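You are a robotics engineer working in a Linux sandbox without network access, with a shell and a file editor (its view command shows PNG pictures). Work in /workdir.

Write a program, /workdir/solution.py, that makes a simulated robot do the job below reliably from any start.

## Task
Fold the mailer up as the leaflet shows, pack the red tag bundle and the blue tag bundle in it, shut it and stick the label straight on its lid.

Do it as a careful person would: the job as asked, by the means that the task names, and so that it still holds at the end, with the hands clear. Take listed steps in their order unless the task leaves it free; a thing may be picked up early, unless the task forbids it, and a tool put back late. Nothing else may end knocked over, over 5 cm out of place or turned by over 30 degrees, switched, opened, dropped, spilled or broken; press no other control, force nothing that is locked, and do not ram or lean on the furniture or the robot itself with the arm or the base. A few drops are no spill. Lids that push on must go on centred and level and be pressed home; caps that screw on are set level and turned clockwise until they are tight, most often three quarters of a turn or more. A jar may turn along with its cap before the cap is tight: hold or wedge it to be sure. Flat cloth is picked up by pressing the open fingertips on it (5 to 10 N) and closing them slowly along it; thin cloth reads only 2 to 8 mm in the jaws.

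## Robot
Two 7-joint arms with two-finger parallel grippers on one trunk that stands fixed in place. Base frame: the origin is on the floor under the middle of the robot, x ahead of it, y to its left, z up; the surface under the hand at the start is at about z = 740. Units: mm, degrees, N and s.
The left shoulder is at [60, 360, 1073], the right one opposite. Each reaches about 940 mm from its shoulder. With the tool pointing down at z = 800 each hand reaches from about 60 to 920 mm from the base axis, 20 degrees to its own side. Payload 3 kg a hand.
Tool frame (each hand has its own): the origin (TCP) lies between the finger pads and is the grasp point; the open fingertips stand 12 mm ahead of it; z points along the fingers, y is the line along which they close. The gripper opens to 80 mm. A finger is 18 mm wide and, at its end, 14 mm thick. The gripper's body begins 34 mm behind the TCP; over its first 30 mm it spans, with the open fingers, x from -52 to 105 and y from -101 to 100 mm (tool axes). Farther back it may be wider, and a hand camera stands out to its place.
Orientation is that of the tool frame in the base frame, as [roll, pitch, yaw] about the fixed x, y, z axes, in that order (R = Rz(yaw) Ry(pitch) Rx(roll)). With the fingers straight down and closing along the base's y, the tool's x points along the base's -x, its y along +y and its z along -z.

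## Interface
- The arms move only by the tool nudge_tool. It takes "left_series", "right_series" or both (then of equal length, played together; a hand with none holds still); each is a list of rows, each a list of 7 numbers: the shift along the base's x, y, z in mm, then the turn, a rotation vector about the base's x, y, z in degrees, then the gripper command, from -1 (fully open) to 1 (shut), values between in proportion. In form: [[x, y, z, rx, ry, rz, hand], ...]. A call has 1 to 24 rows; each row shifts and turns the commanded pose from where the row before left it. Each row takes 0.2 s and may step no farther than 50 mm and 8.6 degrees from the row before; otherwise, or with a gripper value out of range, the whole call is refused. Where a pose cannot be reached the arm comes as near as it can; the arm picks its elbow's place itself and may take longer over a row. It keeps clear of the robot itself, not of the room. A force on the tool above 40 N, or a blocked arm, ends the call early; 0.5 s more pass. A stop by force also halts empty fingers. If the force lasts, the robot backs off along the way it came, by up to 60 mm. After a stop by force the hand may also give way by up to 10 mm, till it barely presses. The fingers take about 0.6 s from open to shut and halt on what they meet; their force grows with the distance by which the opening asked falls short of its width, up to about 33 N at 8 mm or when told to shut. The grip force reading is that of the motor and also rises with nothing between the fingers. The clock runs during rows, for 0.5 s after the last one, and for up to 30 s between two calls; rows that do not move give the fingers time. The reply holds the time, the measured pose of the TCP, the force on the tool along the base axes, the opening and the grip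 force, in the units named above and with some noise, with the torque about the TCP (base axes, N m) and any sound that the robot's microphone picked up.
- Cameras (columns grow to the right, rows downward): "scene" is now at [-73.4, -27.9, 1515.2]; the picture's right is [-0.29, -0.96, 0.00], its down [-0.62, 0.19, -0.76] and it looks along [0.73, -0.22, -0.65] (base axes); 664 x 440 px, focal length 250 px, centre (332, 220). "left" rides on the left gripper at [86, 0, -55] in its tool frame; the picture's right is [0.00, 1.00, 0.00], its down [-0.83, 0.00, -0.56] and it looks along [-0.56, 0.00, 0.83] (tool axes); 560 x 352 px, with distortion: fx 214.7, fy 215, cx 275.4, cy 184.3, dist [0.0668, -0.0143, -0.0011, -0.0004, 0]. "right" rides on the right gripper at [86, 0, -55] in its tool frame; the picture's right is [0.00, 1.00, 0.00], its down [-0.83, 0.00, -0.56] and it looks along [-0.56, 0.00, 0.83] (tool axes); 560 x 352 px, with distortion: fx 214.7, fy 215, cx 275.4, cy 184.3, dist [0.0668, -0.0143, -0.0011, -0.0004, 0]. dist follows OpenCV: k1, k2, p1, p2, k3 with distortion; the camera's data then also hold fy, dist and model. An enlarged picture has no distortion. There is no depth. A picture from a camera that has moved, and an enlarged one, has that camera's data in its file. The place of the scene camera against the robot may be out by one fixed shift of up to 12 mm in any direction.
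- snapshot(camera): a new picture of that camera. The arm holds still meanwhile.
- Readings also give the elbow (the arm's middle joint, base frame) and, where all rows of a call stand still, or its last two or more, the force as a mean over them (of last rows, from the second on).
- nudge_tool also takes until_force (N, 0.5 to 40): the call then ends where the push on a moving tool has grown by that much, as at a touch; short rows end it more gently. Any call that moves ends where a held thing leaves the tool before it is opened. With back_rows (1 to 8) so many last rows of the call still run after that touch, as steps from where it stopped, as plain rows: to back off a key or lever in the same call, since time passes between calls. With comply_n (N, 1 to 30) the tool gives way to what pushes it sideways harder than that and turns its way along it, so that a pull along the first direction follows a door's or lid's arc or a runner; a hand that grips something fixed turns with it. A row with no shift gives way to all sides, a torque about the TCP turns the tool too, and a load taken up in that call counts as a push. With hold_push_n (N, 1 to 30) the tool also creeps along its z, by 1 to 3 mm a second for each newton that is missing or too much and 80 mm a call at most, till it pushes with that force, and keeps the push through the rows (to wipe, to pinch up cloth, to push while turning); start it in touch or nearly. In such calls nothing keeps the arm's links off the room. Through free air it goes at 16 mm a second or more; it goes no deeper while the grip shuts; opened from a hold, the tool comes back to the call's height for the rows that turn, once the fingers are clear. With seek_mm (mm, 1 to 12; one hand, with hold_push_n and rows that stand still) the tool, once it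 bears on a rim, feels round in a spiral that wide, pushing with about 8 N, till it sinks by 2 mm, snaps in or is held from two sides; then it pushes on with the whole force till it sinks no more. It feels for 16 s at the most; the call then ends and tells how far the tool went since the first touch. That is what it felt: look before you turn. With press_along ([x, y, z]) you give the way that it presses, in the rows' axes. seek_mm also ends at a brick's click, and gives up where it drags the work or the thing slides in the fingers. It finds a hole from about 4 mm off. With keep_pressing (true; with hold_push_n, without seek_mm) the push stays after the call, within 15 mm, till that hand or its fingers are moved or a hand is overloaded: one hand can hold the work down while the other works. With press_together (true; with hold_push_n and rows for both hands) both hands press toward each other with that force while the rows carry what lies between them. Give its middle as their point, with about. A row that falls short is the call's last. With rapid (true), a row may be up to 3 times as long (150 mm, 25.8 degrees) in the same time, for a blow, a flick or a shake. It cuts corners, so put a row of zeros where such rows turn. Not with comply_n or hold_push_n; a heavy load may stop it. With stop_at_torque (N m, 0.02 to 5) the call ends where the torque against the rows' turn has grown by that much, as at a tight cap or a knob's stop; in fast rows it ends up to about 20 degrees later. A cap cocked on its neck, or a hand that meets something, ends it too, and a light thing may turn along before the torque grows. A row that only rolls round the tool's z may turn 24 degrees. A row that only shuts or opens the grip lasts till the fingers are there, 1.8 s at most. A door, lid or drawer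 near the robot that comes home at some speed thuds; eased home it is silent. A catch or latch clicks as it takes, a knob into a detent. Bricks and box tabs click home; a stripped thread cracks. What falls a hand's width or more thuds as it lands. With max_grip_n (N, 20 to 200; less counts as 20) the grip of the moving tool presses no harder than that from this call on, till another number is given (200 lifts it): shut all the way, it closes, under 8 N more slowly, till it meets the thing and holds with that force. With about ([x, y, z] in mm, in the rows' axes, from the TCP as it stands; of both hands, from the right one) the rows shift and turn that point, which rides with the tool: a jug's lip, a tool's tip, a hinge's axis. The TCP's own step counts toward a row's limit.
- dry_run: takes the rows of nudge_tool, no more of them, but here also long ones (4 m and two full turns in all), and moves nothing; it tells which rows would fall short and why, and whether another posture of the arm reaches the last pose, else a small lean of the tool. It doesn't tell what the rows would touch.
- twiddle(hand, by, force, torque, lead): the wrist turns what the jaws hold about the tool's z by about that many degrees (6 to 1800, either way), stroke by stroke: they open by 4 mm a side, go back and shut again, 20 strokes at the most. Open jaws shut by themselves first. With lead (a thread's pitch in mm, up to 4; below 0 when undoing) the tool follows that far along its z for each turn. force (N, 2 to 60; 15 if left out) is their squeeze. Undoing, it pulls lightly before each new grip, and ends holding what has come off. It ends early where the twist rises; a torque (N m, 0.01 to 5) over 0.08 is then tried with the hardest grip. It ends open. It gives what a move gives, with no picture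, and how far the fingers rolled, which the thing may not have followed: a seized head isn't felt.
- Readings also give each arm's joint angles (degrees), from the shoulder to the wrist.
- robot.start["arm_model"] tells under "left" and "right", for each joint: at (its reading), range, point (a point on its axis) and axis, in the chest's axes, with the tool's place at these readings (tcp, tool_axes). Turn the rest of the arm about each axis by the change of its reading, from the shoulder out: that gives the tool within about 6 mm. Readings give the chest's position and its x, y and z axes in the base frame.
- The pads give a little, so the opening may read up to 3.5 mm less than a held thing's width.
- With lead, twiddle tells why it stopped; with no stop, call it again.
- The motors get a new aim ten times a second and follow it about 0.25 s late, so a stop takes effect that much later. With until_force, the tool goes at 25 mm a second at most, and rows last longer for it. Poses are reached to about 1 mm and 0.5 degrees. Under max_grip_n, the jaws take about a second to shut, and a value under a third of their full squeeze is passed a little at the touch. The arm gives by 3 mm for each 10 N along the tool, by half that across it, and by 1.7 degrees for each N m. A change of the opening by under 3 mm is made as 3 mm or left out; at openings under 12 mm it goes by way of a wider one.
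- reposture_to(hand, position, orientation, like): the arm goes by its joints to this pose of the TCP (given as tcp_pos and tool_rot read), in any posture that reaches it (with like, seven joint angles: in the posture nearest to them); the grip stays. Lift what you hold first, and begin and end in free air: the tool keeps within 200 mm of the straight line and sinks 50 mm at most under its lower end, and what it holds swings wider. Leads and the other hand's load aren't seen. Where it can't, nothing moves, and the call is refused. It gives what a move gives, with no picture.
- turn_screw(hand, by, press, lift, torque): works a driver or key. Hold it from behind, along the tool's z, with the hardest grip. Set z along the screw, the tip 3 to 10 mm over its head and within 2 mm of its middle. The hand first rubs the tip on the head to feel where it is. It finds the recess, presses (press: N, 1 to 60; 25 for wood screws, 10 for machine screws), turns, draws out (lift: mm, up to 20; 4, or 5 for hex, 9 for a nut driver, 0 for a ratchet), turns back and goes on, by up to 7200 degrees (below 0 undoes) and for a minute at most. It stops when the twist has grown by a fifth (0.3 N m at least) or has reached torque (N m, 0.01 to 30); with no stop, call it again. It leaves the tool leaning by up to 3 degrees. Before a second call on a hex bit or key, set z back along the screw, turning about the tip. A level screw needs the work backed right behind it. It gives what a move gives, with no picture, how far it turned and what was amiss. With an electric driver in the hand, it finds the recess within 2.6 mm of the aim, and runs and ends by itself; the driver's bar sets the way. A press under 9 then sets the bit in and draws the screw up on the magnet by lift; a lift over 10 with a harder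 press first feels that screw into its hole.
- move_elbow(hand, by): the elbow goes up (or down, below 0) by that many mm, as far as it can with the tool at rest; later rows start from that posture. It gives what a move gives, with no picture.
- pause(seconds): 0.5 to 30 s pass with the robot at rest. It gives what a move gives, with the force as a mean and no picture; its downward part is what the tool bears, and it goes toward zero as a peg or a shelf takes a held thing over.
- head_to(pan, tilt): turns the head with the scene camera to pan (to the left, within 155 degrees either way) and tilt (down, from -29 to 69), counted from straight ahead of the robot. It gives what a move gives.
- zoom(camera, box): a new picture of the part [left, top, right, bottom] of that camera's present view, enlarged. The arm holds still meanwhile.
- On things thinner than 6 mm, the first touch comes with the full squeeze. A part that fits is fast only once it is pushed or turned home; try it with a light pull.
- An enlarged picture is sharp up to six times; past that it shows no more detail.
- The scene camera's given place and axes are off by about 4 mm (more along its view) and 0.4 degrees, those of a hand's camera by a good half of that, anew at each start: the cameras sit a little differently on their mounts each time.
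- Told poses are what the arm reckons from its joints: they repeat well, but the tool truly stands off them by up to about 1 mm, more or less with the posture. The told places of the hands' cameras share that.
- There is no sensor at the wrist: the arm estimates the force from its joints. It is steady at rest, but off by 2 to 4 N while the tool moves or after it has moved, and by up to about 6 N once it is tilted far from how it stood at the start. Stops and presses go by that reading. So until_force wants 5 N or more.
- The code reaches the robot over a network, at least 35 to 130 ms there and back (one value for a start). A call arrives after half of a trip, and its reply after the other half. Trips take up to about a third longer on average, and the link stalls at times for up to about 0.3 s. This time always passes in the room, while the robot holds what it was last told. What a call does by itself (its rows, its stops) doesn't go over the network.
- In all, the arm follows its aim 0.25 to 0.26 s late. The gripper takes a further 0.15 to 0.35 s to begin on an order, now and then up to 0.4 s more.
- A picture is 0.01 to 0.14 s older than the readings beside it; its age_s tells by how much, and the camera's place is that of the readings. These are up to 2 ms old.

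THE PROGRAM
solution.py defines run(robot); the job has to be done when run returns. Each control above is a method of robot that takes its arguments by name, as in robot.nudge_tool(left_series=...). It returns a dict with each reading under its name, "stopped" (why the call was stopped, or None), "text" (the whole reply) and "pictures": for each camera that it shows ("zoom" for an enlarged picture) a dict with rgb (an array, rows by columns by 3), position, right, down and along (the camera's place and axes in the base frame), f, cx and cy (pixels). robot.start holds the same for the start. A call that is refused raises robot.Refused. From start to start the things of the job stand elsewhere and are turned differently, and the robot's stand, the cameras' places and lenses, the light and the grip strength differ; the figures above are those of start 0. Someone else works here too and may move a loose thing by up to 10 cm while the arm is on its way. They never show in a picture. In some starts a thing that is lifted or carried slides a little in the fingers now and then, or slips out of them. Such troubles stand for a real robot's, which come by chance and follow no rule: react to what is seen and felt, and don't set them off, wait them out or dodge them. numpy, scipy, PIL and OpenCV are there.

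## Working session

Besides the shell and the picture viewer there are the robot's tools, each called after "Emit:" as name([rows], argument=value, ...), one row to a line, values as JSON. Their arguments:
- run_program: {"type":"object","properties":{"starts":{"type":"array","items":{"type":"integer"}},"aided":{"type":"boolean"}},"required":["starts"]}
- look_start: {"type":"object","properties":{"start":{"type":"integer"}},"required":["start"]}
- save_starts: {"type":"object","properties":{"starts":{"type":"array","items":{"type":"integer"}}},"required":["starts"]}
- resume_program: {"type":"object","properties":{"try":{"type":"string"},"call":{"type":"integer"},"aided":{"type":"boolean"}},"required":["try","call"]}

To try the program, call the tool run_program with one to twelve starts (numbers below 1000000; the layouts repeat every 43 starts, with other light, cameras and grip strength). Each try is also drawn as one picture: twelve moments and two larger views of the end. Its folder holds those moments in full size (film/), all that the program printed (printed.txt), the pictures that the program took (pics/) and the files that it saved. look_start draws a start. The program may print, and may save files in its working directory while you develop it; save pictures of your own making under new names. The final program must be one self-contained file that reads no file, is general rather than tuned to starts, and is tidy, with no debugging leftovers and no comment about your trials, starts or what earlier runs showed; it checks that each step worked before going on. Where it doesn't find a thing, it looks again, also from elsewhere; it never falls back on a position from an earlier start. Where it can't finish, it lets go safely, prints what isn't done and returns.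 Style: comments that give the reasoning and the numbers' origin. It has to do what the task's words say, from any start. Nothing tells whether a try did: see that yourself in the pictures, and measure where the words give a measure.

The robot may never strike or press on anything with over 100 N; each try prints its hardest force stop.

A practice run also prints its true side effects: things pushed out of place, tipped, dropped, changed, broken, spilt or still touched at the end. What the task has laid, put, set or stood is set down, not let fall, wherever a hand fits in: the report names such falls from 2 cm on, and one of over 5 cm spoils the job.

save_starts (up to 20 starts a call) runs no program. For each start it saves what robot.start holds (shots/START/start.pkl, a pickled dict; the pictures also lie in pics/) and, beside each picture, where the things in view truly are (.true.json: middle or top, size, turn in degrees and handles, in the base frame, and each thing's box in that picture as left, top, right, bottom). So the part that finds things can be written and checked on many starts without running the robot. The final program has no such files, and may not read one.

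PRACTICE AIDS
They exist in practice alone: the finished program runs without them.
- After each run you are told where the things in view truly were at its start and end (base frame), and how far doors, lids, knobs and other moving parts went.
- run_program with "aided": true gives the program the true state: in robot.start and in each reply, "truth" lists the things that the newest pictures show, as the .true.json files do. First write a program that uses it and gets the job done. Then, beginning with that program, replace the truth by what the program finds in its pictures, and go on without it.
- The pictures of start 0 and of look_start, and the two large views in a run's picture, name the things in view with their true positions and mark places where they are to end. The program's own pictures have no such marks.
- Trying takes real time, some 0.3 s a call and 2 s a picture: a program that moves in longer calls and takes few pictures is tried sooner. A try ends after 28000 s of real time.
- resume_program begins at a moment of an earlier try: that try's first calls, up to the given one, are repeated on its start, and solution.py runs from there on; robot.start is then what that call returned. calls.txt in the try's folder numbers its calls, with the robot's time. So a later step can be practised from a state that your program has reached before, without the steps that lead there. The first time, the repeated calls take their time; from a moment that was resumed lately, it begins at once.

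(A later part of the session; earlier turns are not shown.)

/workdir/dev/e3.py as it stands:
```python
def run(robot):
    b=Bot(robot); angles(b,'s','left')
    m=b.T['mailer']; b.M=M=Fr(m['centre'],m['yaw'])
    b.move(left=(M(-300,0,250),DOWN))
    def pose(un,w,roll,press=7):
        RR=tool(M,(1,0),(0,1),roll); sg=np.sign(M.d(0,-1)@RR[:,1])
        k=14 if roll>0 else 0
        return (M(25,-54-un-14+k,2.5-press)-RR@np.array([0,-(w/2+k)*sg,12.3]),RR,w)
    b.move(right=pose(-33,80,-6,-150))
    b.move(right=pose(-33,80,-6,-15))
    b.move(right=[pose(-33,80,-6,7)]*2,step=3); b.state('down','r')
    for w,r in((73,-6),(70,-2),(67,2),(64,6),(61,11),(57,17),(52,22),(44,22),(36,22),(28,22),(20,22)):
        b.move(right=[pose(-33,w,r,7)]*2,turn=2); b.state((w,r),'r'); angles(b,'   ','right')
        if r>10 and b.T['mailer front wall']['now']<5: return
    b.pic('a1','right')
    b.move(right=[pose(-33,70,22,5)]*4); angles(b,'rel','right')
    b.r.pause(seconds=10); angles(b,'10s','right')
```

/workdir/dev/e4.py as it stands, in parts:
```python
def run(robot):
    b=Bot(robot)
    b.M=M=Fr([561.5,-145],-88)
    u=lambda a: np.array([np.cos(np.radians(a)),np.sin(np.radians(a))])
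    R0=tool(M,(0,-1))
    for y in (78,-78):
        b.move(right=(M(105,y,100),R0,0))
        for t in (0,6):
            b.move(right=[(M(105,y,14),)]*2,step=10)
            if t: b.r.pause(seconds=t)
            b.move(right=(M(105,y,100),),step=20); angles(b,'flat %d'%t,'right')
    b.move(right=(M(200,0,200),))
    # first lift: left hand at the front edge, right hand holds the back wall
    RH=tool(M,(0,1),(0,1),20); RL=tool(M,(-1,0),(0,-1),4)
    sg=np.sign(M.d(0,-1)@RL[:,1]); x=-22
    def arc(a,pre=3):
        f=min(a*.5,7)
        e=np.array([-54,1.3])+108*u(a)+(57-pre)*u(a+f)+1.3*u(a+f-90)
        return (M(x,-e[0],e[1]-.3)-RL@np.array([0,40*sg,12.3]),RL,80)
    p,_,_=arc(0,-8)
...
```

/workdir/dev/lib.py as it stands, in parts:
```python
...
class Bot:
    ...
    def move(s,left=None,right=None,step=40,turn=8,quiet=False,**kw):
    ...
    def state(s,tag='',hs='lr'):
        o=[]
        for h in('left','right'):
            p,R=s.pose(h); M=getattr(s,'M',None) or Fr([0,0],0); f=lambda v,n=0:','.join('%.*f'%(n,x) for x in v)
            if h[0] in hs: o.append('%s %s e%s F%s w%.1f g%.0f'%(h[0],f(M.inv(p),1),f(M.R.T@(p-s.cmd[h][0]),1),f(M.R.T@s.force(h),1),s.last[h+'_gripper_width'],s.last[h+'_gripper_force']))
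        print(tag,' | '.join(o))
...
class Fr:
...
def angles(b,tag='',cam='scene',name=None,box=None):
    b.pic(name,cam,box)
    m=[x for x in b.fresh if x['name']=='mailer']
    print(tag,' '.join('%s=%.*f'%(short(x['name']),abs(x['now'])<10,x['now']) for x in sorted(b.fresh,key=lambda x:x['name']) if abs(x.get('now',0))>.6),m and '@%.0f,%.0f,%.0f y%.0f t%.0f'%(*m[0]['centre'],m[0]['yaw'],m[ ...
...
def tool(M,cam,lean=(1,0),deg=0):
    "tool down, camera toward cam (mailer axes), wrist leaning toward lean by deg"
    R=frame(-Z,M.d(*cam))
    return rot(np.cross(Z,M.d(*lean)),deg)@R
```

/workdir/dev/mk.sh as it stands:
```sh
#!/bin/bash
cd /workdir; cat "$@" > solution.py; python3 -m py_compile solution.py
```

Emit:
resume_program(try="024_start9", call=34, aided=true)

```text
start 9: the program ran to its end; ended at 99 s after 10 calls; force stops 1, the hardest at 40 N; side effects: order box right front ear is still touched; picture: runs/031_start9/film.png
truly, at the start (base frame, mm): mailer middle [561.0, -145.0, 741.0], turned -88.0 degrees; red tag bundle middle [630.0, 182.0, 748.0], turned -117.0 degrees; mailer inside top [565.0, -145.0, 743.0], turned -88.0 degrees; blue tag bundle middle [755.0, 134.0, 748.0], turned -159.0 degrees; label middle [728.0, -439.0, 815.0], turned -119.0 degrees; mailer right back ear middle [646.0, -251.0, 741.0], turned to 0.0 degrees (shut 90.0, open 0.0); mailer right wall top middle [566.0, -294.0, 741.0], turned to 0.0 degrees (shut 90.0, open 0.0); mailer right inner wall middle [567.0, -326.0, 741.0], turned to 0.0 degrees (shut 90.0, open 0.0); mailer right outer wall middle [565.0, -262.0, 741.0], turned to -0.0 degrees (shut 90.0, open 0.0); mailer right lid wing middle [728.0, -238.0, 741.0], turned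 to 0.0 degrees (shut 90.0, open 0.0); mailer right front ear middle [483.0, -257.0, 741.0], turned to -0.0 degrees (shut 90.0, open 0.0); mailer back wall middle [644.0, -143.0, 741.0], turned to -0.0 degrees (shut 90.0, open 0.0); label feeder middle [764.0, -458.0, 777.0], turned -119.0 degrees; mailer lid middle [724.0, -140.0, 741.0], turned to -0.0 degrees (shut 90.0, open 0.0); mailer left inner wall middle [555.0, 35.0, 741.0], turned to 0.0 degrees (shut 90.0, open 0.0); mailer front wall middle [479.0, -148.0, 741.0], turned to 0.0 degrees (shut 90.0, open 0.0)
truly, at the end (base frame, mm): mailer middle [562.0, -143.0, 742.0], turned -89.0 degrees; red tag bundle middle [630.0, 182.0, 748.0], turned -117.0 degrees; mailer inside top [566.0, -143.0, 743.0], turned -89.0 degrees; blue tag bundle middle [755.0, 134.0, 748.0], turned -159.0 degrees; label middle [728.0, -439.0, 815.0], turned -119.0 degrees; mailer right front ear middle [483.0, -254.0, 742.0], turned to 0.4 degrees (shut 90.0, open 0.0); mailer right outer wall middle [565.0, -260.0, 742.0], turned to 0.0 degrees (shut 90.0, open 0.0); mailer right wall top middle [565.0, -292.0, 742.0], turned to -0.0 degrees (shut 90.0, open 0.0); mailer right inner wall middle [566.0, -323.0, 742.0], turned to -0.0 degrees (shut 90.0, open 0.0); mailer front wall middle [479.0, -145.0, 741.0], turned to 0.0 degrees (shut 90.0, open 0.0); mailer back wall middle [644.0, -141.0, 742.0], turned to -0.0 degrees (shut 90.0, open 0.0); mailer right back ear middle [645.0, -249.0, 746.0], turned to 11.9 degrees (shut 90.0, open 0.0); mailer left back ear middle [640.0, -33.0, 742.0], turned to 0.0 degrees (shut 90.0, open 0.0); mailer lid middle [725.0, -139.0, 742.0], turned to 0.0 degrees (shut 90.0, open 0.0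); mailer left lid wing middle [723.0, -41.0, 742.0], turned to 0.0 degrees (shut 90.0, open 0.0); mailer left outer wall middle [558.0, -26.0, 742.0], turned to 0.0 degrees (shut 90.0, open 0.0)
truly, parts that move: mailer right back ear turns from 90 (shut) to 0 (open) degrees: 0 at the start, 0 to 36.4 on the way, 11.9 at the end; mailer right wall top turns from 90 (shut) to 0 (open) degrees: 0 at the start, 0 to 0 on the way, -0 at the end; mailer right inner wall turns from 90 (shut) to 0 (open) degrees: 0 at the start, 0 to 0 on the way, -0 at the end; mailer right outer wall turns from 90 (shut) to 0 (open) degrees: -0 at the start, -0 to -0 on the way, 0 at the end; mailer right lid wing turns from 90 (shut) to 0 (open) degrees: 0 at the start, 0 to 0 on the way, 0 at the end; mailer right front ear turns from 90 (shut) to 0 (open) degrees: -0 at the start, -0 to 14.1 on the way, 0.4 at the end; mailer back wall turns from 90 (shut) to 0 (open) degrees: -0 at the start, -0 to -0 on the way, -0 at the end; mailer lid turns from 90 (shut) to 0 (open) degrees: -0 at the start, -0 to -0 on the way, 0 at the end
flat 0 RBE=15 RFE=14 @562,-144,742 y-88 t0
flat 6 RBE=12 RFE=14 @561,-144,742 y-88 t0
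   ! ['stopped in row 10 (right hand): the force on the tool passed its limit at 40 N (the readings are from after the stop); the commanded pose is now the measured one']
ABORT l -50.7,77.9,149.7 e0.3,-0.1,0.1 F-1.3,0.4,0.1 w40.0 g0 | r 105.2,-76.5,15.8 e0.0,0.0,0.0 F0.1,1.1,1.8 w0.0 g2
```

```bash
cd /workdir; python3 - <<'E'
s=open('dev/e4.py').read()
i=s.index('    R0=tool'); j=s.index('    b.move(right=(M(200,0,200),))')
s=s[:i]+s[j:]
s=s.replace('b.M=M=Fr([561.5,-145],-88)',"m=b.T['mailer']; b.M=M=Fr(m['centre'],m['yaw'])").replace('b.move(right=(M(200,0,200),))','b.move(right=(M(200,100,250),))')
open('dev/e4.py','w').write(s)
E
dev/mk.sh dev/lib.py dev/e4.py
```

```text
(no output)
```

Emit:
run_program(starts=[9], aided=true)

```text
start 9: the program ran to its end; ended at 8 s after 3 calls; force stops 0; side effects: none; picture: runs/032_start9/film.png
truly, at the start (base frame, mm): mailer middle [561.0, -145.0, 741.0], turned -88.0 degrees; red tag bundle middle [630.0, 182.0, 748.0], turned -117.0 degrees; mailer inside top [565.0, -145.0, 743.0], turned -88.0 degrees; blue tag bundle middle [755.0, 134.0, 748.0], turned -159.0 degrees; label middle [728.0, -439.0, 815.0], turned -119.0 degrees; mailer right back ear middle [646.0, -251.0, 741.0], turned to 0.0 degrees (shut 90.0, open 0.0); mailer right wall top middle [566.0, -294.0, 741.0], turned to 0.0 degrees (shut 90.0, open 0.0); mailer right inner wall middle [567.0, -326.0, 741.0], turned to 0.0 degrees (shut 90.0, open 0.0); mailer right outer wall middle [565.0, -262.0, 741.0], turned to -0.0 degrees (shut 90.0, open 0.0); mailer right lid wing middle [728.0, -238.0, 741.0], turned to 0.0 degrees (shut 90.0, open 0.0); mailer right front ear middle [483.0, -257.0, 741.0], turned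 to -0.0 degrees (shut 90.0, open 0.0); mailer back wall middle [644.0, -143.0, 741.0], turned to -0.0 degrees (shut 90.0, open 0.0); label feeder middle [764.0, -458.0, 777.0], turned -119.0 degrees; mailer lid middle [724.0, -140.0, 741.0], turned to -0.0 degrees (shut 90.0, open 0.0); mailer left inner wall middle [555.0, 35.0, 741.0], turned to 0.0 degrees (shut 90.0, open 0.0); mailer front wall middle [479.0, -148.0, 741.0], turned to 0.0 degrees (shut 90.0, open 0.0)
truly, at the end (base frame, mm): mailer middle [561.0, -145.0, 741.0], turned -88.0 degrees; red tag bundle middle [630.0, 182.0, 748.0], turned -117.0 degrees; mailer inside top [565.0, -145.0, 743.0], turned -88.0 degrees; blue tag bundle middle [755.0, 134.0, 748.0], turned -159.0 degrees; label middle [728.0, -439.0, 815.0], turned -119.0 degrees; mailer front wall middle [479.0, -148.0, 741.0], turned to 0.0 degrees (shut 90.0, open 0.0); mailer left front ear middle [476.0, -40.0, 741.0], turned to -0.0 degrees (shut 90.0, open 0.0); mailer left outer wall middle [557.0, -29.0, 741.0], turned to -0.0 degrees (shut 90.0, open 0.0); mailer right front ear middle [483.0, -257.0, 741.0], turned to -0.0 degrees (shut 90.0, open 0.0); mailer back wall middle [644.0, -143.0, 741.0], turned to -0.0 degrees (shut 90.0, open 0.0); mailer left wall top middle [556.0, 3.0, 741.0], turned to 0.0 degrees (shut 90.0, open 0.0); mailer right back ear middle [646.0, -251.0, 741.0], turned to 0.0 degrees (shut 90.0, open 0.0); mailer lid middle [724.0, -140.0, 741.0], turned to -0.0 degrees (shut 90.0, open 0.0); mailer right outer wall middle [565.0, -262.0, 741.0], turned to -0.0 degrees (shut 90.0, open 0.0); mailer right lid wing middle [728.0, -238.0, 741.0], turned to 0.0 degrees (shut 90.0, open 0.0); mailer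 left inner wall middle [555.0, 35.0, 741.0], turned to 0.0 degrees (shut 90.0, open 0.0)
truly, parts that move: mailer right back ear turns from 90 (shut) to 0 (open) degrees: 0 at the start, 0 to 0 on the way, 0 at the end; mailer right wall top turns from 90 (shut) to 0 (open) degrees: 0 at the start, 0 to 0 on the way, 0 at the end; mailer right inner wall turns from 90 (shut) to 0 (open) degrees: 0 at the start, 0 to 0 on the way, 0 at the end; mailer right outer wall turns from 90 (shut) to 0 (open) degrees: -0 at the start, -0 to -0 on the way, -0 at the end; mailer right lid wing turns from 90 (shut) to 0 (open) degrees: 0 at the start, 0 to 0 on the way, 0 at the end; mailer right front ear turns from 90 (shut) to 0 (open) degrees: -0 at the start, -0 to -0 on the way, -0 at the end; mailer back wall turns from 90 (shut) to 0 (open) degrees: -0 at the start, -0 to -0 on the way, -0 at the end; mailer lid turns from 90 (shut) to 0 (open) degrees: -0 at the start, -0 to -0 on the way, -0 at the end
   ! ['right hand out of reach, approached as far as the arm can: row 17 (row 17: the arm would meet the other arm; short by 10.0 mm and 8.0 degrees)']
ABORT l -21.9,-79.6,164.2 e0.1,0.4,-0.6 F0.8,1.1,1.2 w80.0 g0 | r 47.4,97.5,215.0 e0.0,0.0,0.0 F0.7,-0.7,0.2 w80.0 g0
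```

```bash
cd /workdir; cat > dev/e4.py <<'E'
def run(robot):
    b=Bot(robot)
    m=b.T['mailer']; b.M=M=Fr(m['centre'],m['yaw'])
    R=tool(M,(0,-1))
    b.move(left=(M(-330,0,250),))
    for name,x,y,z in(('table',200,150,7),('card',0,30,9.5),('card',0,30,5.5),('card',0,30,12.5)):
        m=b.T['mailer']; b.M=M=Fr(m['centre'],m['yaw'])
        b.move(right=(M(x,y,60),R,0)); b.move(right=(M(x,y,19),),step=20)
        b.move(right=[(M(x,y,z),)]*3,step=3); b.state(name,'r')
        for d in (-40,0):
            b.move(right=[(M(x+d,y,z),)]*3,step=4); b.state(d,'r'); angles(b,'  ','right')
        b.move(right=(M(x,y,60),),step=10)
    # edge push with the outer face, on the front edge of the right inner wall
    m=b.T['mailer']; b.M=M=Fr(m['centre'],m['yaw'])
    R=tool(M,(1,0))
    b.move(right=(M(180,-75,60),R,0)); b.move(right=(M(180,-75,17),),step=20)
    b.move(right=[(M(180,-75,11),)]*2,step=3); b.state('edge','r')
    for a in (10,20,30,40):
        N=Fr(M(-60,40,0),M.yaw+a)
        b.move(right=(N(240,-115,11),tool(N,(1,0))),step=8); b.state(a,'r'); angles(b,'  ','right')
E
dev/mk.sh dev/lib.py dev/e4.py
```

```text
(no output)
```

Emit:
run_program(starts=[9], aided=true)

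```text
start 9: the program ran to its end; ended at 4 s after 3 calls; force stops 1, the hardest at 40 N; side effects: order label is still touched; picture: runs/033_start9/film.png
truly, at the start (base frame, mm): mailer middle [561.0, -145.0, 741.0], turned -88.0 degrees; red tag bundle middle [630.0, 182.0, 748.0], turned -117.0 degrees; mailer inside top [565.0, -145.0, 743.0], turned -88.0 degrees; blue tag bundle middle [755.0, 134.0, 748.0], turned -159.0 degrees; label middle [728.0, -439.0, 815.0], turned -119.0 degrees; mailer right back ear middle [646.0, -251.0, 741.0], turned to 0.0 degrees (shut 90.0, open 0.0); mailer right wall top middle [566.0, -294.0, 741.0], turned to 0.0 degrees (shut 90.0, open 0.0); mailer right inner wall middle [567.0, -326.0, 741.0], turned to 0.0 degrees (shut 90.0, open 0.0); mailer right outer wall middle [565.0, -262.0, 741.0], turned to -0.0 degrees (shut 90.0, open 0.0); mailer right lid wing middle [728.0, -238.0, 741.0], turned to 0.0 degrees (shut 90.0, open 0.0); mailer right front ear middle [483.0, -257.0, 741.0], turned to -0.0 degrees (shut 90.0, open 0.0); mailer back wall middle [644.0, -143.0, 741.0], turned to -0.0 degrees (shut 90.0, open 0.0); label feeder middle [764.0, -458.0, 777.0], turned -119.0 degrees; mailer lid middle [724.0, -140.0, 741.0], turned to -0.0 degrees (shut 90.0, open 0.0); mailer left inner wall middle [555.0, 35.0, 741.0], turned to 0.0 degrees (shut 90.0, open 0.0); mailer front wall middle [479.0, -148.0, 741.0], turned to 0.0 degrees (shut 90.0, open 0.0)
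truly, at the end (base frame, mm): mailer middle [561.0, -145.0, 741.0], turned -88.0 degrees; red tag bundle middle [630.0, 182.0, 748.0], turned -117.0 degrees; mailer inside top [565.0, -145.0, 743.0], turned -88.0 degrees; blue tag bundle middle [755.0, 134.0, 748.0], turned -159.0 degrees; label middle [728.0, -439.0, 815.0], turned -119.0 degrees; mailer right lid wing middle [728.0, -238.0, 741.0], turned to 0.0 degrees (shut 90.0, open 0.0); mailer right back ear middle [646.0, -251.0, 741.0], turned to 0.0 degrees (shut 90.0, open 0.0); label feeder middle [764.0, -458.0, 777.0], turned -119.0 degrees; mailer right inner wall middle [567.0, -326.0, 741.0], turned to 0.0 degrees (shut 90.0, open 0.0); mailer right wall top middle [566.0, -294.0, 741.0], turned to 0.0 degrees (shut 90.0, open 0.0); mailer right outer wall middle [565.0, -262.0, 741.0], turned to -0.0 degrees (shut 90.0, open 0.0); mailer lid middle [724.0, -140.0, 741.0], turned to -0.0 degrees (shut 90.0, open 0.0); mailer back wall middle [644.0, -143.0, 741.0], turned to -0.0 degrees (shut 90.0, open 0.0); mailer tuck flap middle [802.0, -138.0, 741.0], turned to -0.0 degrees (shut 90.0, open 0.0); mailer right front ear middle [483.0, -257.0, 741.0], turned to -0.0 degrees (shut 90.0, open 0.0); mailer left inner wall middle [555.0, 35.0, 741.0], turned to 0.0 degrees (shut 90.0, open 0.0)
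truly, parts that move: mailer right back ear turns from 90 (shut) to 0 (open) degrees: 0 at the start, 0 to 0 on the way, 0 at the end; mailer right wall top turns from 90 (shut) to 0 (open) degrees: 0 at the start, 0 to 0 on the way, 0 at the end; mailer right inner wall turns from 90 (shut) to 0 (open) degrees: 0 at the start, 0 to 0 on the way, 0 at the end; mailer right outer wall turns from 90 (shut) to 0 (open) degrees: -0 at the start, -0 to -0 on the way, -0 at the end; mailer right lid wing turns from 90 (shut) to 0 (open) degrees: 0 at the start, 0 to 0 on the way, 0 at the end; mailer right front ear turns from 90 (shut) to 0 (open) degrees: -0 at the start, -0 to -0 on the way, -0 at the end; mailer back wall turns from 90 (shut) to 0 (open) degrees: -0 at the start, -0 to -0 on the way, -0 at the end; mailer lid turns from 90 (shut) to 0 (open) degrees: -0 at the start, -0 to -0 on the way, -0 at the end
   ! ['stopped in row 3 (right hand): the force on the tool passed its limit at 40 N (the readings are from after the stop); the commanded pose is now the measured one']
ABORT l -329.7,-0.2,250.0 e0.3,-0.2,0.0 F-0.2,0.0,-0.2 w80.0 g0 | r 200.2,149.6,41.3 e0.0,0.0,0.0 F0.4,-0.7,0.5 w0.0 g29
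```

```bash
cd /workdir; ls; ls dev runs; cat dev/lib.py; cat dev/e4.py
```

```text
__pycache__
dev
pics
runs
shots
solution.py
start0
t.png
t0.png
t1.png
t2.png
tab.py
dev:
a1.py
a2.py
e1.py
e2.py
e3.py
e4.py
geo.py
lib.py
mk.sh
mont.py
util.py

runs:
002_start1
005_start0
006_start0
007_start9
008_start9
009_start9
010_start9
011_start9
012_start9
013_start9
014_start9
015_start9
016_start9
017_start9
018_start9
019_start9
020_start9
021_start9
022_start9
023_start9
024_start9
025_start9
026_start9
027_start9
028_start9
029_start9
030_start9
031_start9
032_start9
033_start9
import numpy as np, cv2, pickle, math
from PIL import Image
from scipy.spatial.transform import Rotation as Rot
np.set_printoptions(precision=1,suppress=True,linewidth=160)
def rot(axis,deg):
    a=np.asarray(axis,float); return Rot.from_rotvec(a/np.linalg.norm(a)*np.radians(deg)).as_matrix()
X,Y,Z=np.eye(3)
def frame(z,x):
    z=np.asarray(z,float); z=z/np.linalg.norm(z); x=np.asarray(x,float); x=x-z*(x@z); x/=np.linalg.norm(x)
    return np.column_stack([x,np.cross(z,x),z])
DOWN=frame(-Z,-X)
def gcmd(w): return float(np.clip(1-w/40,-1,1))
class Bot:
    def __init__(s,robot):
        s.r=robot; s.last=robot.start; s.T={}; s.n=0
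        s.cmd={h:s.pose(h) for h in('left','right')}
        s.w={h:(0 if s.last[h+'_gripper_width']<8 else s.last[h+'_gripper_width']) for h in('left','right')}
        s.note(robot.start)
    def note(s,r):
        if 'left_tcp_pos' in r: s.last=r
        for x in r.get('truth',[]): s.T[x['name']]=x
        return r
    def pose(s,h):
        return np.array(s.last[h+'_tcp_pos'],float),Rot.from_euler('xyz',s.last[h+'_tool_rot'],degrees=True).as_matrix()
    def force(s,h): return np.array(s.last[h+'_wrist_force'])
    def rows(s,ways,step=40,turn=8):
        hs=list(ways); cur={h:(*s.cmd[h],s.w[h]) for h in hs}; out={h:[] for h in hs}
        for k in range(max(len(v) for v in ways.values())):
            d={}; n=1
            for h in hs:
                t=ways[h][min(k,len(ways[h])-1)]
                p=cur[h][0] if t[0] is None else np.array(t[0],float); R=cur[h][1] if len(t)<2 or t[1] is None else t[1]; w=cur[h][2] if len(t)<3 or t[2] is None else t[2]
                dp=p-cur[h][0]; dr=np.degrees(Rot.from_matrix(R@cur[h][1].T).as_rotvec())
                n=max(n,math.ceil(np.linalg.norm(dp)/step-1e-6),math.ceil(np.linalg.norm(dr)/turn-1e-6)); d[h]=(dp,dr,w); cur[h]=(p,R,w)
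            for h in hs: out[h]+=[[*map(float,d[h][0]/n),*map(float,d[h][1]/n),gcmd(d[h][2])]]*n
        return out,cur
    def move(s,left=None,right=None,step=40,turn=8,quiet=False,**kw):
        ways={h:(v if isinstance(v,list) else [v]) for h,v in(('left',left),('right',right)) if v is not None}
        out,cur=s.rows(ways,step,turn); n=len(next(iter(out.values())))
        for i in range(0,n,24):
            r=s.note(s.r.nudge_tool(**{h+'_series':v[i:i+24] for h,v in out.items()},**kw))
            odd=[l for l in r['text'].split('\n') if not any(l.startswith(a) for a in('time_s','stops so far','left_','right_','chest','head','left joints','right joints'))]
            if odd and not quiet: print('   !',[o[:110 if 'as was asked' in o else 500] for o in odd])
            bad=r['stopped'] or 'out of reach' in r['text']
            if bad: break
        for h in ways:
            s.w[h]=cur[h][2]; s.cmd[h]=cur[h][:2] if not bad else s.pose(h)
        if bad and 'until_force' not in kw and 'stop_at_torque' not in kw: s.state('ABORT'); raise SystemExit
        return r
    def state(s,tag='',hs='lr'):
        o=[]
        for h in('left','right'):
            p,R=s.pose(h); M=getattr(s,'M',None) or Fr([0,0],0); f=lambda v,n=0:','.join('%.*f'%(n,x) for x in v)
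            if h[0] in hs: o.append('%s %s e%s F%s w%.1f g%.0f'%(h[0],f(M.inv(p),1),f(M.R.T@(p-s.cmd[h][0]),1),f(M.R.T@s.force(h),1),s.last[h+'_gripper_width'],s.last[h+'_gripper_force']))
        print(tag,' | '.join(o))
    def pic(s,name,cam='scene',box=None):
        r=s.r.zoom(camera=cam,box=[int(v) for v in box]) if box is not None else s.r.snapshot(camera=cam)
        s.note(r); s.fresh=r.get('truth',[]); p=r['pictures']['zoom' if box is not None else cam]
        if name:
            Image.fromarray(p['rgb']).save('p_'+name+'.png'); pickle.dump(p,open('p_'+name+'.pkl','wb'))
        return p
class Fr:
    def __init__(s,c,yaw): s.c=np.array([c[0],c[1],740.]); s.R=rot(Z,yaw); s.yaw=yaw
    def __call__(s,x,y,z): return s.c+s.R@np.array([x,y,z],float)
    def d(s,x,y,z=0): return s.R@np.array([x,y,z],float)
    def inv(s,p): return s.R.T@(np.asarray(p)-s.c)
def short(n): return ''.join(w[0] for w in n.split()[1:]).upper()
def angles(b,tag='',cam='scene',name=None,box=None):
    b.pic(name,cam,box)
    m=[x for x in b.fresh if x['name']=='mailer']
    print(tag,' '.join('%s=%.*f'%(short(x['name']),abs(x['now'])<10,x['now']) for x in sorted(b.fresh,key=lambda x:x['name']) if abs(x.get('now',0))>.6),m and '@%.0f,%.0f,%.0f y%.0f t%.0f'%(*m[0]['centre'],m[0]['yaw'],m[0]['tilt']))
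def proj(p,Xw):
    d=np.asarray(Xw,float)-p['position']; z=d@p['along']
    return np.stack([p['cx']+p['f']*(d@p['right'])/z,p['cy']+p['f']*(d@p['down'])/z],-1)
def view(b,name,c,r=220):
    p=b.r.start['pictures']['scene'] if 'scene' in b.r.start.get('pictures',{}) else None
    if p is None:
        if not hasattr(b,'sc'): b.sc=b.pic(None)
        p=b.sc
    u=proj(p,c); k=r*p['f']/np.linalg.norm(c-p['position'])
    angles(b,name,'scene',name,[u[0]-k,u[1]-k*.66,u[0]+k,u[1]+k*.66])
def tool(M,cam,lean=(1,0),deg=0):
    "tool down, camera toward cam (mailer axes), wrist leaning toward lean by deg"
    R=frame(-Z,M.d(*cam))
    return rot(np.cross(Z,M.d(*lean)),deg)@R
def run(robot):
    b=Bot(robot)
    m=b.T['mailer']; b.M=M=Fr(m['centre'],m['yaw'])
    R=tool(M,(0,-1))
    b.move(left=(M(-330,0,250),))
    for name,x,y,z in(('table',200,150,7),('card',0,30,9.5),('card',0,30,5.5),('card',0,30,12.5)):
        m=b.T['mailer']; b.M=M=Fr(m['centre'],m['yaw'])
        b.move(right=(M(x,y,60),R,0)); b.move(right=(M(x,y,19),),step=20)
        b.move(right=[(M(x,y,z),)]*3,step=3); b.state(name,'r')
        for d in (-40,0):
            b.move(right=[(M(x+d,y,z),)]*3,step=4); b.state(d,'r'); angles(b,'  ','right')
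        b.move(right=(M(x,y,60),),step=10)
    # edge push with the outer face, on the front edge of the right inner wall
    m=b.T['mailer']; b.M=M=Fr(m['centre'],m['yaw'])
    R=tool(M,(1,0))
    b.move(right=(M(180,-75,60),R,0)); b.move(right=(M(180,-75,17),),step=20)
    b.move(right=[(M(180,-75,11),)]*2,step=3); b.state('edge','r')
    for a in (10,20,30,40):
        N=Fr(M(-60,40,0),M.yaw+a)
        b.move(right=(N(240,-115,11),tool(N,(1,0))),step=8); b.state(a,'r'); angles(b,'  ','right')
```

View /workdir/start0/pics/000_scene.png

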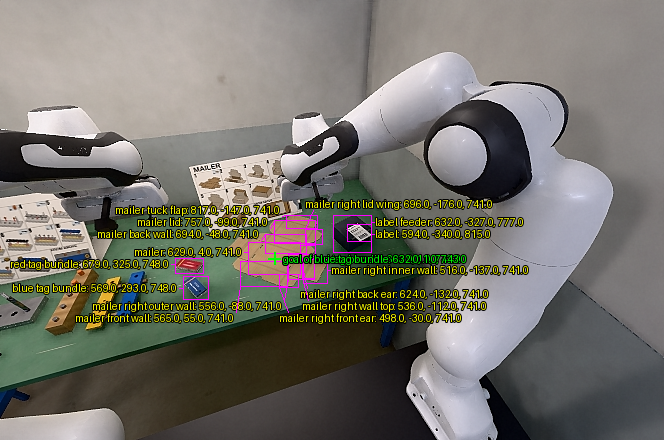

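```bash
cd /workdir; cat dev/geo.py | head -80; echo ------; cat dev/util.py; echo -----; cat dev/mont.py; cat dev/mk.sh; echo ----; tail -n +85 runs/032_start9/solution.py; cat runs/032_start9/printed.txt; ls runs/002_start1 runs/002_start1/* runs/005_start0/* | head -80; ls pics
```

```text
import sys; sys.path.insert(0,'/workdir/dev')
from util import *
from collections import defaultdict
D=defaultdict(list)
for s in range(43):
    T=truth(s); m=T['mailer']; a=np.radians(m['yaw']); R=np.array([[np.cos(a),np.sin(a)],[-np.sin(a),np.cos(a)]])
    for n,x in T.items():
        if n.startswith('mailer') and 'leaflet' not in n:
            for k in('centre','pivot','top'):
                if k in x: D[n,k].append([*(R@(np.array(x[k][:2])-m['centre'][:2])),x[k][2]])
            if 'handles' in x: D[n,'h'].append([*(R@(np.array(x['handles'][0][:2])-m['centre'][:2])),0])
    if 'mailer leaflet' in T: print(s,T['mailer leaflet'])
for k in sorted(D): print(k,len(D[k]),np.mean(D[k],0).round(1),np.std(D[k],0).round(1))
ims=[]
for s in range(43):
    p=start(s)['pictures']['scene']
    im=plane(p,[1200,600,740],[0,-5,0],[-5,0,0],300,200)
    for x in range(200,1201,200): cv2.line(im,(0,(1200-x)//5),(6,(1200-x)//5),(255,255,0))
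    cv2.line(im,(120,190),(120,200),(255,255,0))
    cv2.putText(im,str(s),(10,15),0,.5,(255,0,0),2); ims.append(im)
ims+= [ims[0]*0]*5
for k in range(2):
    Image.fromarray(np.vstack([np.hstack(ims[24*k+6*i:24*k+6*i+6]) for i in range(4)])).save(f'/workdir/t{k}.png')
------
import json,pickle,numpy as np,cv2
from PIL import Image
def truth(s):
    T={}
    for c in ['scene','right','left']:
        d=json.load(open(f'/workdir/shots/{s}/pics/000_{c}.true.json'))
        for k,v in d.items():
            if isinstance(v,list):
                for x in v: T[x['name']]=x
    return T
def start(s): return pickle.load(open(f'/workdir/shots/{s}/start.pkl','rb'))
def loadpic(path):
    d=json.load(open(path.replace('.png','.json')))
    for k in('position','right','down','along','dist'):
        if k in d: d[k]=np.array(d[k],float)
    d['rgb']=np.array(Image.open(path).convert('RGB')); return d
def project(p,X):
    d=np.asarray(X,float)-p['position']
    z=d@p['along']; zz=np.where(z>1,z,np.nan); x=d@p['right']/zz; y=d@p['down']/zz
    if p.get('dist') is not None:
        k1,k2,p1,p2,k3=p['dist']; r2=x*x+y*y; r2=np.where(r2<3.2,r2,np.nan); g=1+k1*r2+k2*r2*r2+k3*r2**3
        x,y=x*g+2*p1*x*y+p2*(r2+2*x*x),y*g+p1*(r2+2*y*y)+2*p2*x*y
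    return np.stack([p['cx']+p['f']*x,p['cy']+p.get('fy',p['f'])*y],-1)
def plane(p,o,u,v,w,h):
    J,I=np.meshgrid(np.arange(w),np.arange(h))
    X=np.array(o,float)+J[...,None]*np.array(u,float)+I[...,None]*np.array(v,float)
    uv=np.nan_to_num(project(p,X),nan=-10).astype(np.float32)
    return cv2.remap(p['rgb'],uv[...,0],uv[...,1],cv2.INTER_LINEAR)
-----
import sys,glob,os
from PIL import Image,ImageDraw
# mont.py run cols scale names...
run=sorted(glob.glob(f'/workdir/runs/{sys.argv[1]}*'))[-1]; cols=int(sys.argv[2]); sc=float(sys.argv[3])
names=sys.argv[4:]
fs=[]
for n in names: fs+=sorted(glob.glob(f'{run}/p_{n}.png'))
ims=[Image.open(f) for f in fs]
w=int(max(i.width for i in ims)*sc); h=int(max(i.height for i in ims)*sc)
W=Image.new('RGB',(w*cols,h*((len(ims)+cols-1)//cols)))
for k,(i,f) in enumerate(zip(ims,fs)):
    i=i.resize((int(i.width*sc),int(i.height*sc)),Image.LANCZOS); ImageDraw.Draw(i).text((4,2),os.path.basename(f)[2:-4],fill=(255,255,0)); W.paste(i,(w*(k%cols),h*(k//cols)))
W.save('/workdir/t.png')
#!/bin/bash
cd /workdir; cat "$@" > solution.py; python3 -m py_compile solution.py
----
    return rot(np.cross(Z,M.d(*lean)),deg)@R
def run(robot):
    b=Bot(robot)
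    m=b.T['mailer']; b.M=M=Fr(m['centre'],m['yaw'])
    u=lambda a: np.array([np.cos(np.radians(a)),np.sin(np.radians(a))])
    b.move(right=(M(200,100,250),))
    # first lift: left hand at the front edge, right hand holds the back wall
    RH=tool(M,(0,1),(0,1),20); RL=tool(M,(-1,0),(0,-1),4)
    sg=np.sign(M.d(0,-1)@RL[:,1]); x=-22
    def arc(a,pre=3):
        f=min(a*.5,7)
        e=np.array([-54,1.3])+108*u(a)+(57-pre)*u(a+f)+1.3*u(a+f-90)
        return (M(x,-e[0],e[1]-.3)-RL@np.array([0,40*sg,12.3]),RL,80)
    p,_,_=arc(0,-8)
    b.move(left=(p+Z*150,RL,80))
    b.move(right=(M(x,96,200),RH,80))
    b.move(right=(M(x,96,30),),left=(p+Z*20,))
    b.move(right=[(M(x,96,9),)]*3,left=arc(0,-8),step=4); b.state('hold')
    b.move(left=[arc(0)]*3); b.state('in')
    last=0
    for a in (4,10,16,24,32,40):
        b.move(left=[arc(x) for x in np.linspace(last,a,int(abs(a-last)//2)+2)[1:]]); last=a
        b.state(a,'l'); angles(b,'   ','left')
    b.r.pause(seconds=3)
    b.move(left=[(b.cmd['left'][0]+M.d(0,-60,0),)]*3,step=10); b.state('out');angles(b,'   ','left')
   ! ['right hand out of reach, approached as far as the arm can: row 17 (row 17: the arm would meet the other arm; short by 10.0 mm and 8.0 degrees)']
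ABORT l -21.9,-79.6,164.2 e0.1,0.4,-0.6 F0.8,1.1,1.2 w80.0 g0 | r 47.4,97.5,215.0 e0.0,0.0,0.0 F0.7,-0.7,0.2 w80.0 g0
runs/005_start0/film.png
runs/005_start0/printed.txt
runs/005_start0/solution.py

runs/002_start1:
pics

runs/002_start1/pics:
000_left.json
000_left.png
000_right.json
000_right.png
000_scene.json
000_scene.png

runs/005_start0/film:
00_0s.png
01_0s.png
02_0s.png
03_0s.png
04_0s.png
05_0s.png
06_0s.png
07_0s.png
08_0s.png
09_0s.png
10_0s.png
11_0s.png

runs/005_start0/pics:
000_left.json
000_left.png
000_right.json
000_right.png
000_scene.json
000_scene.png
```

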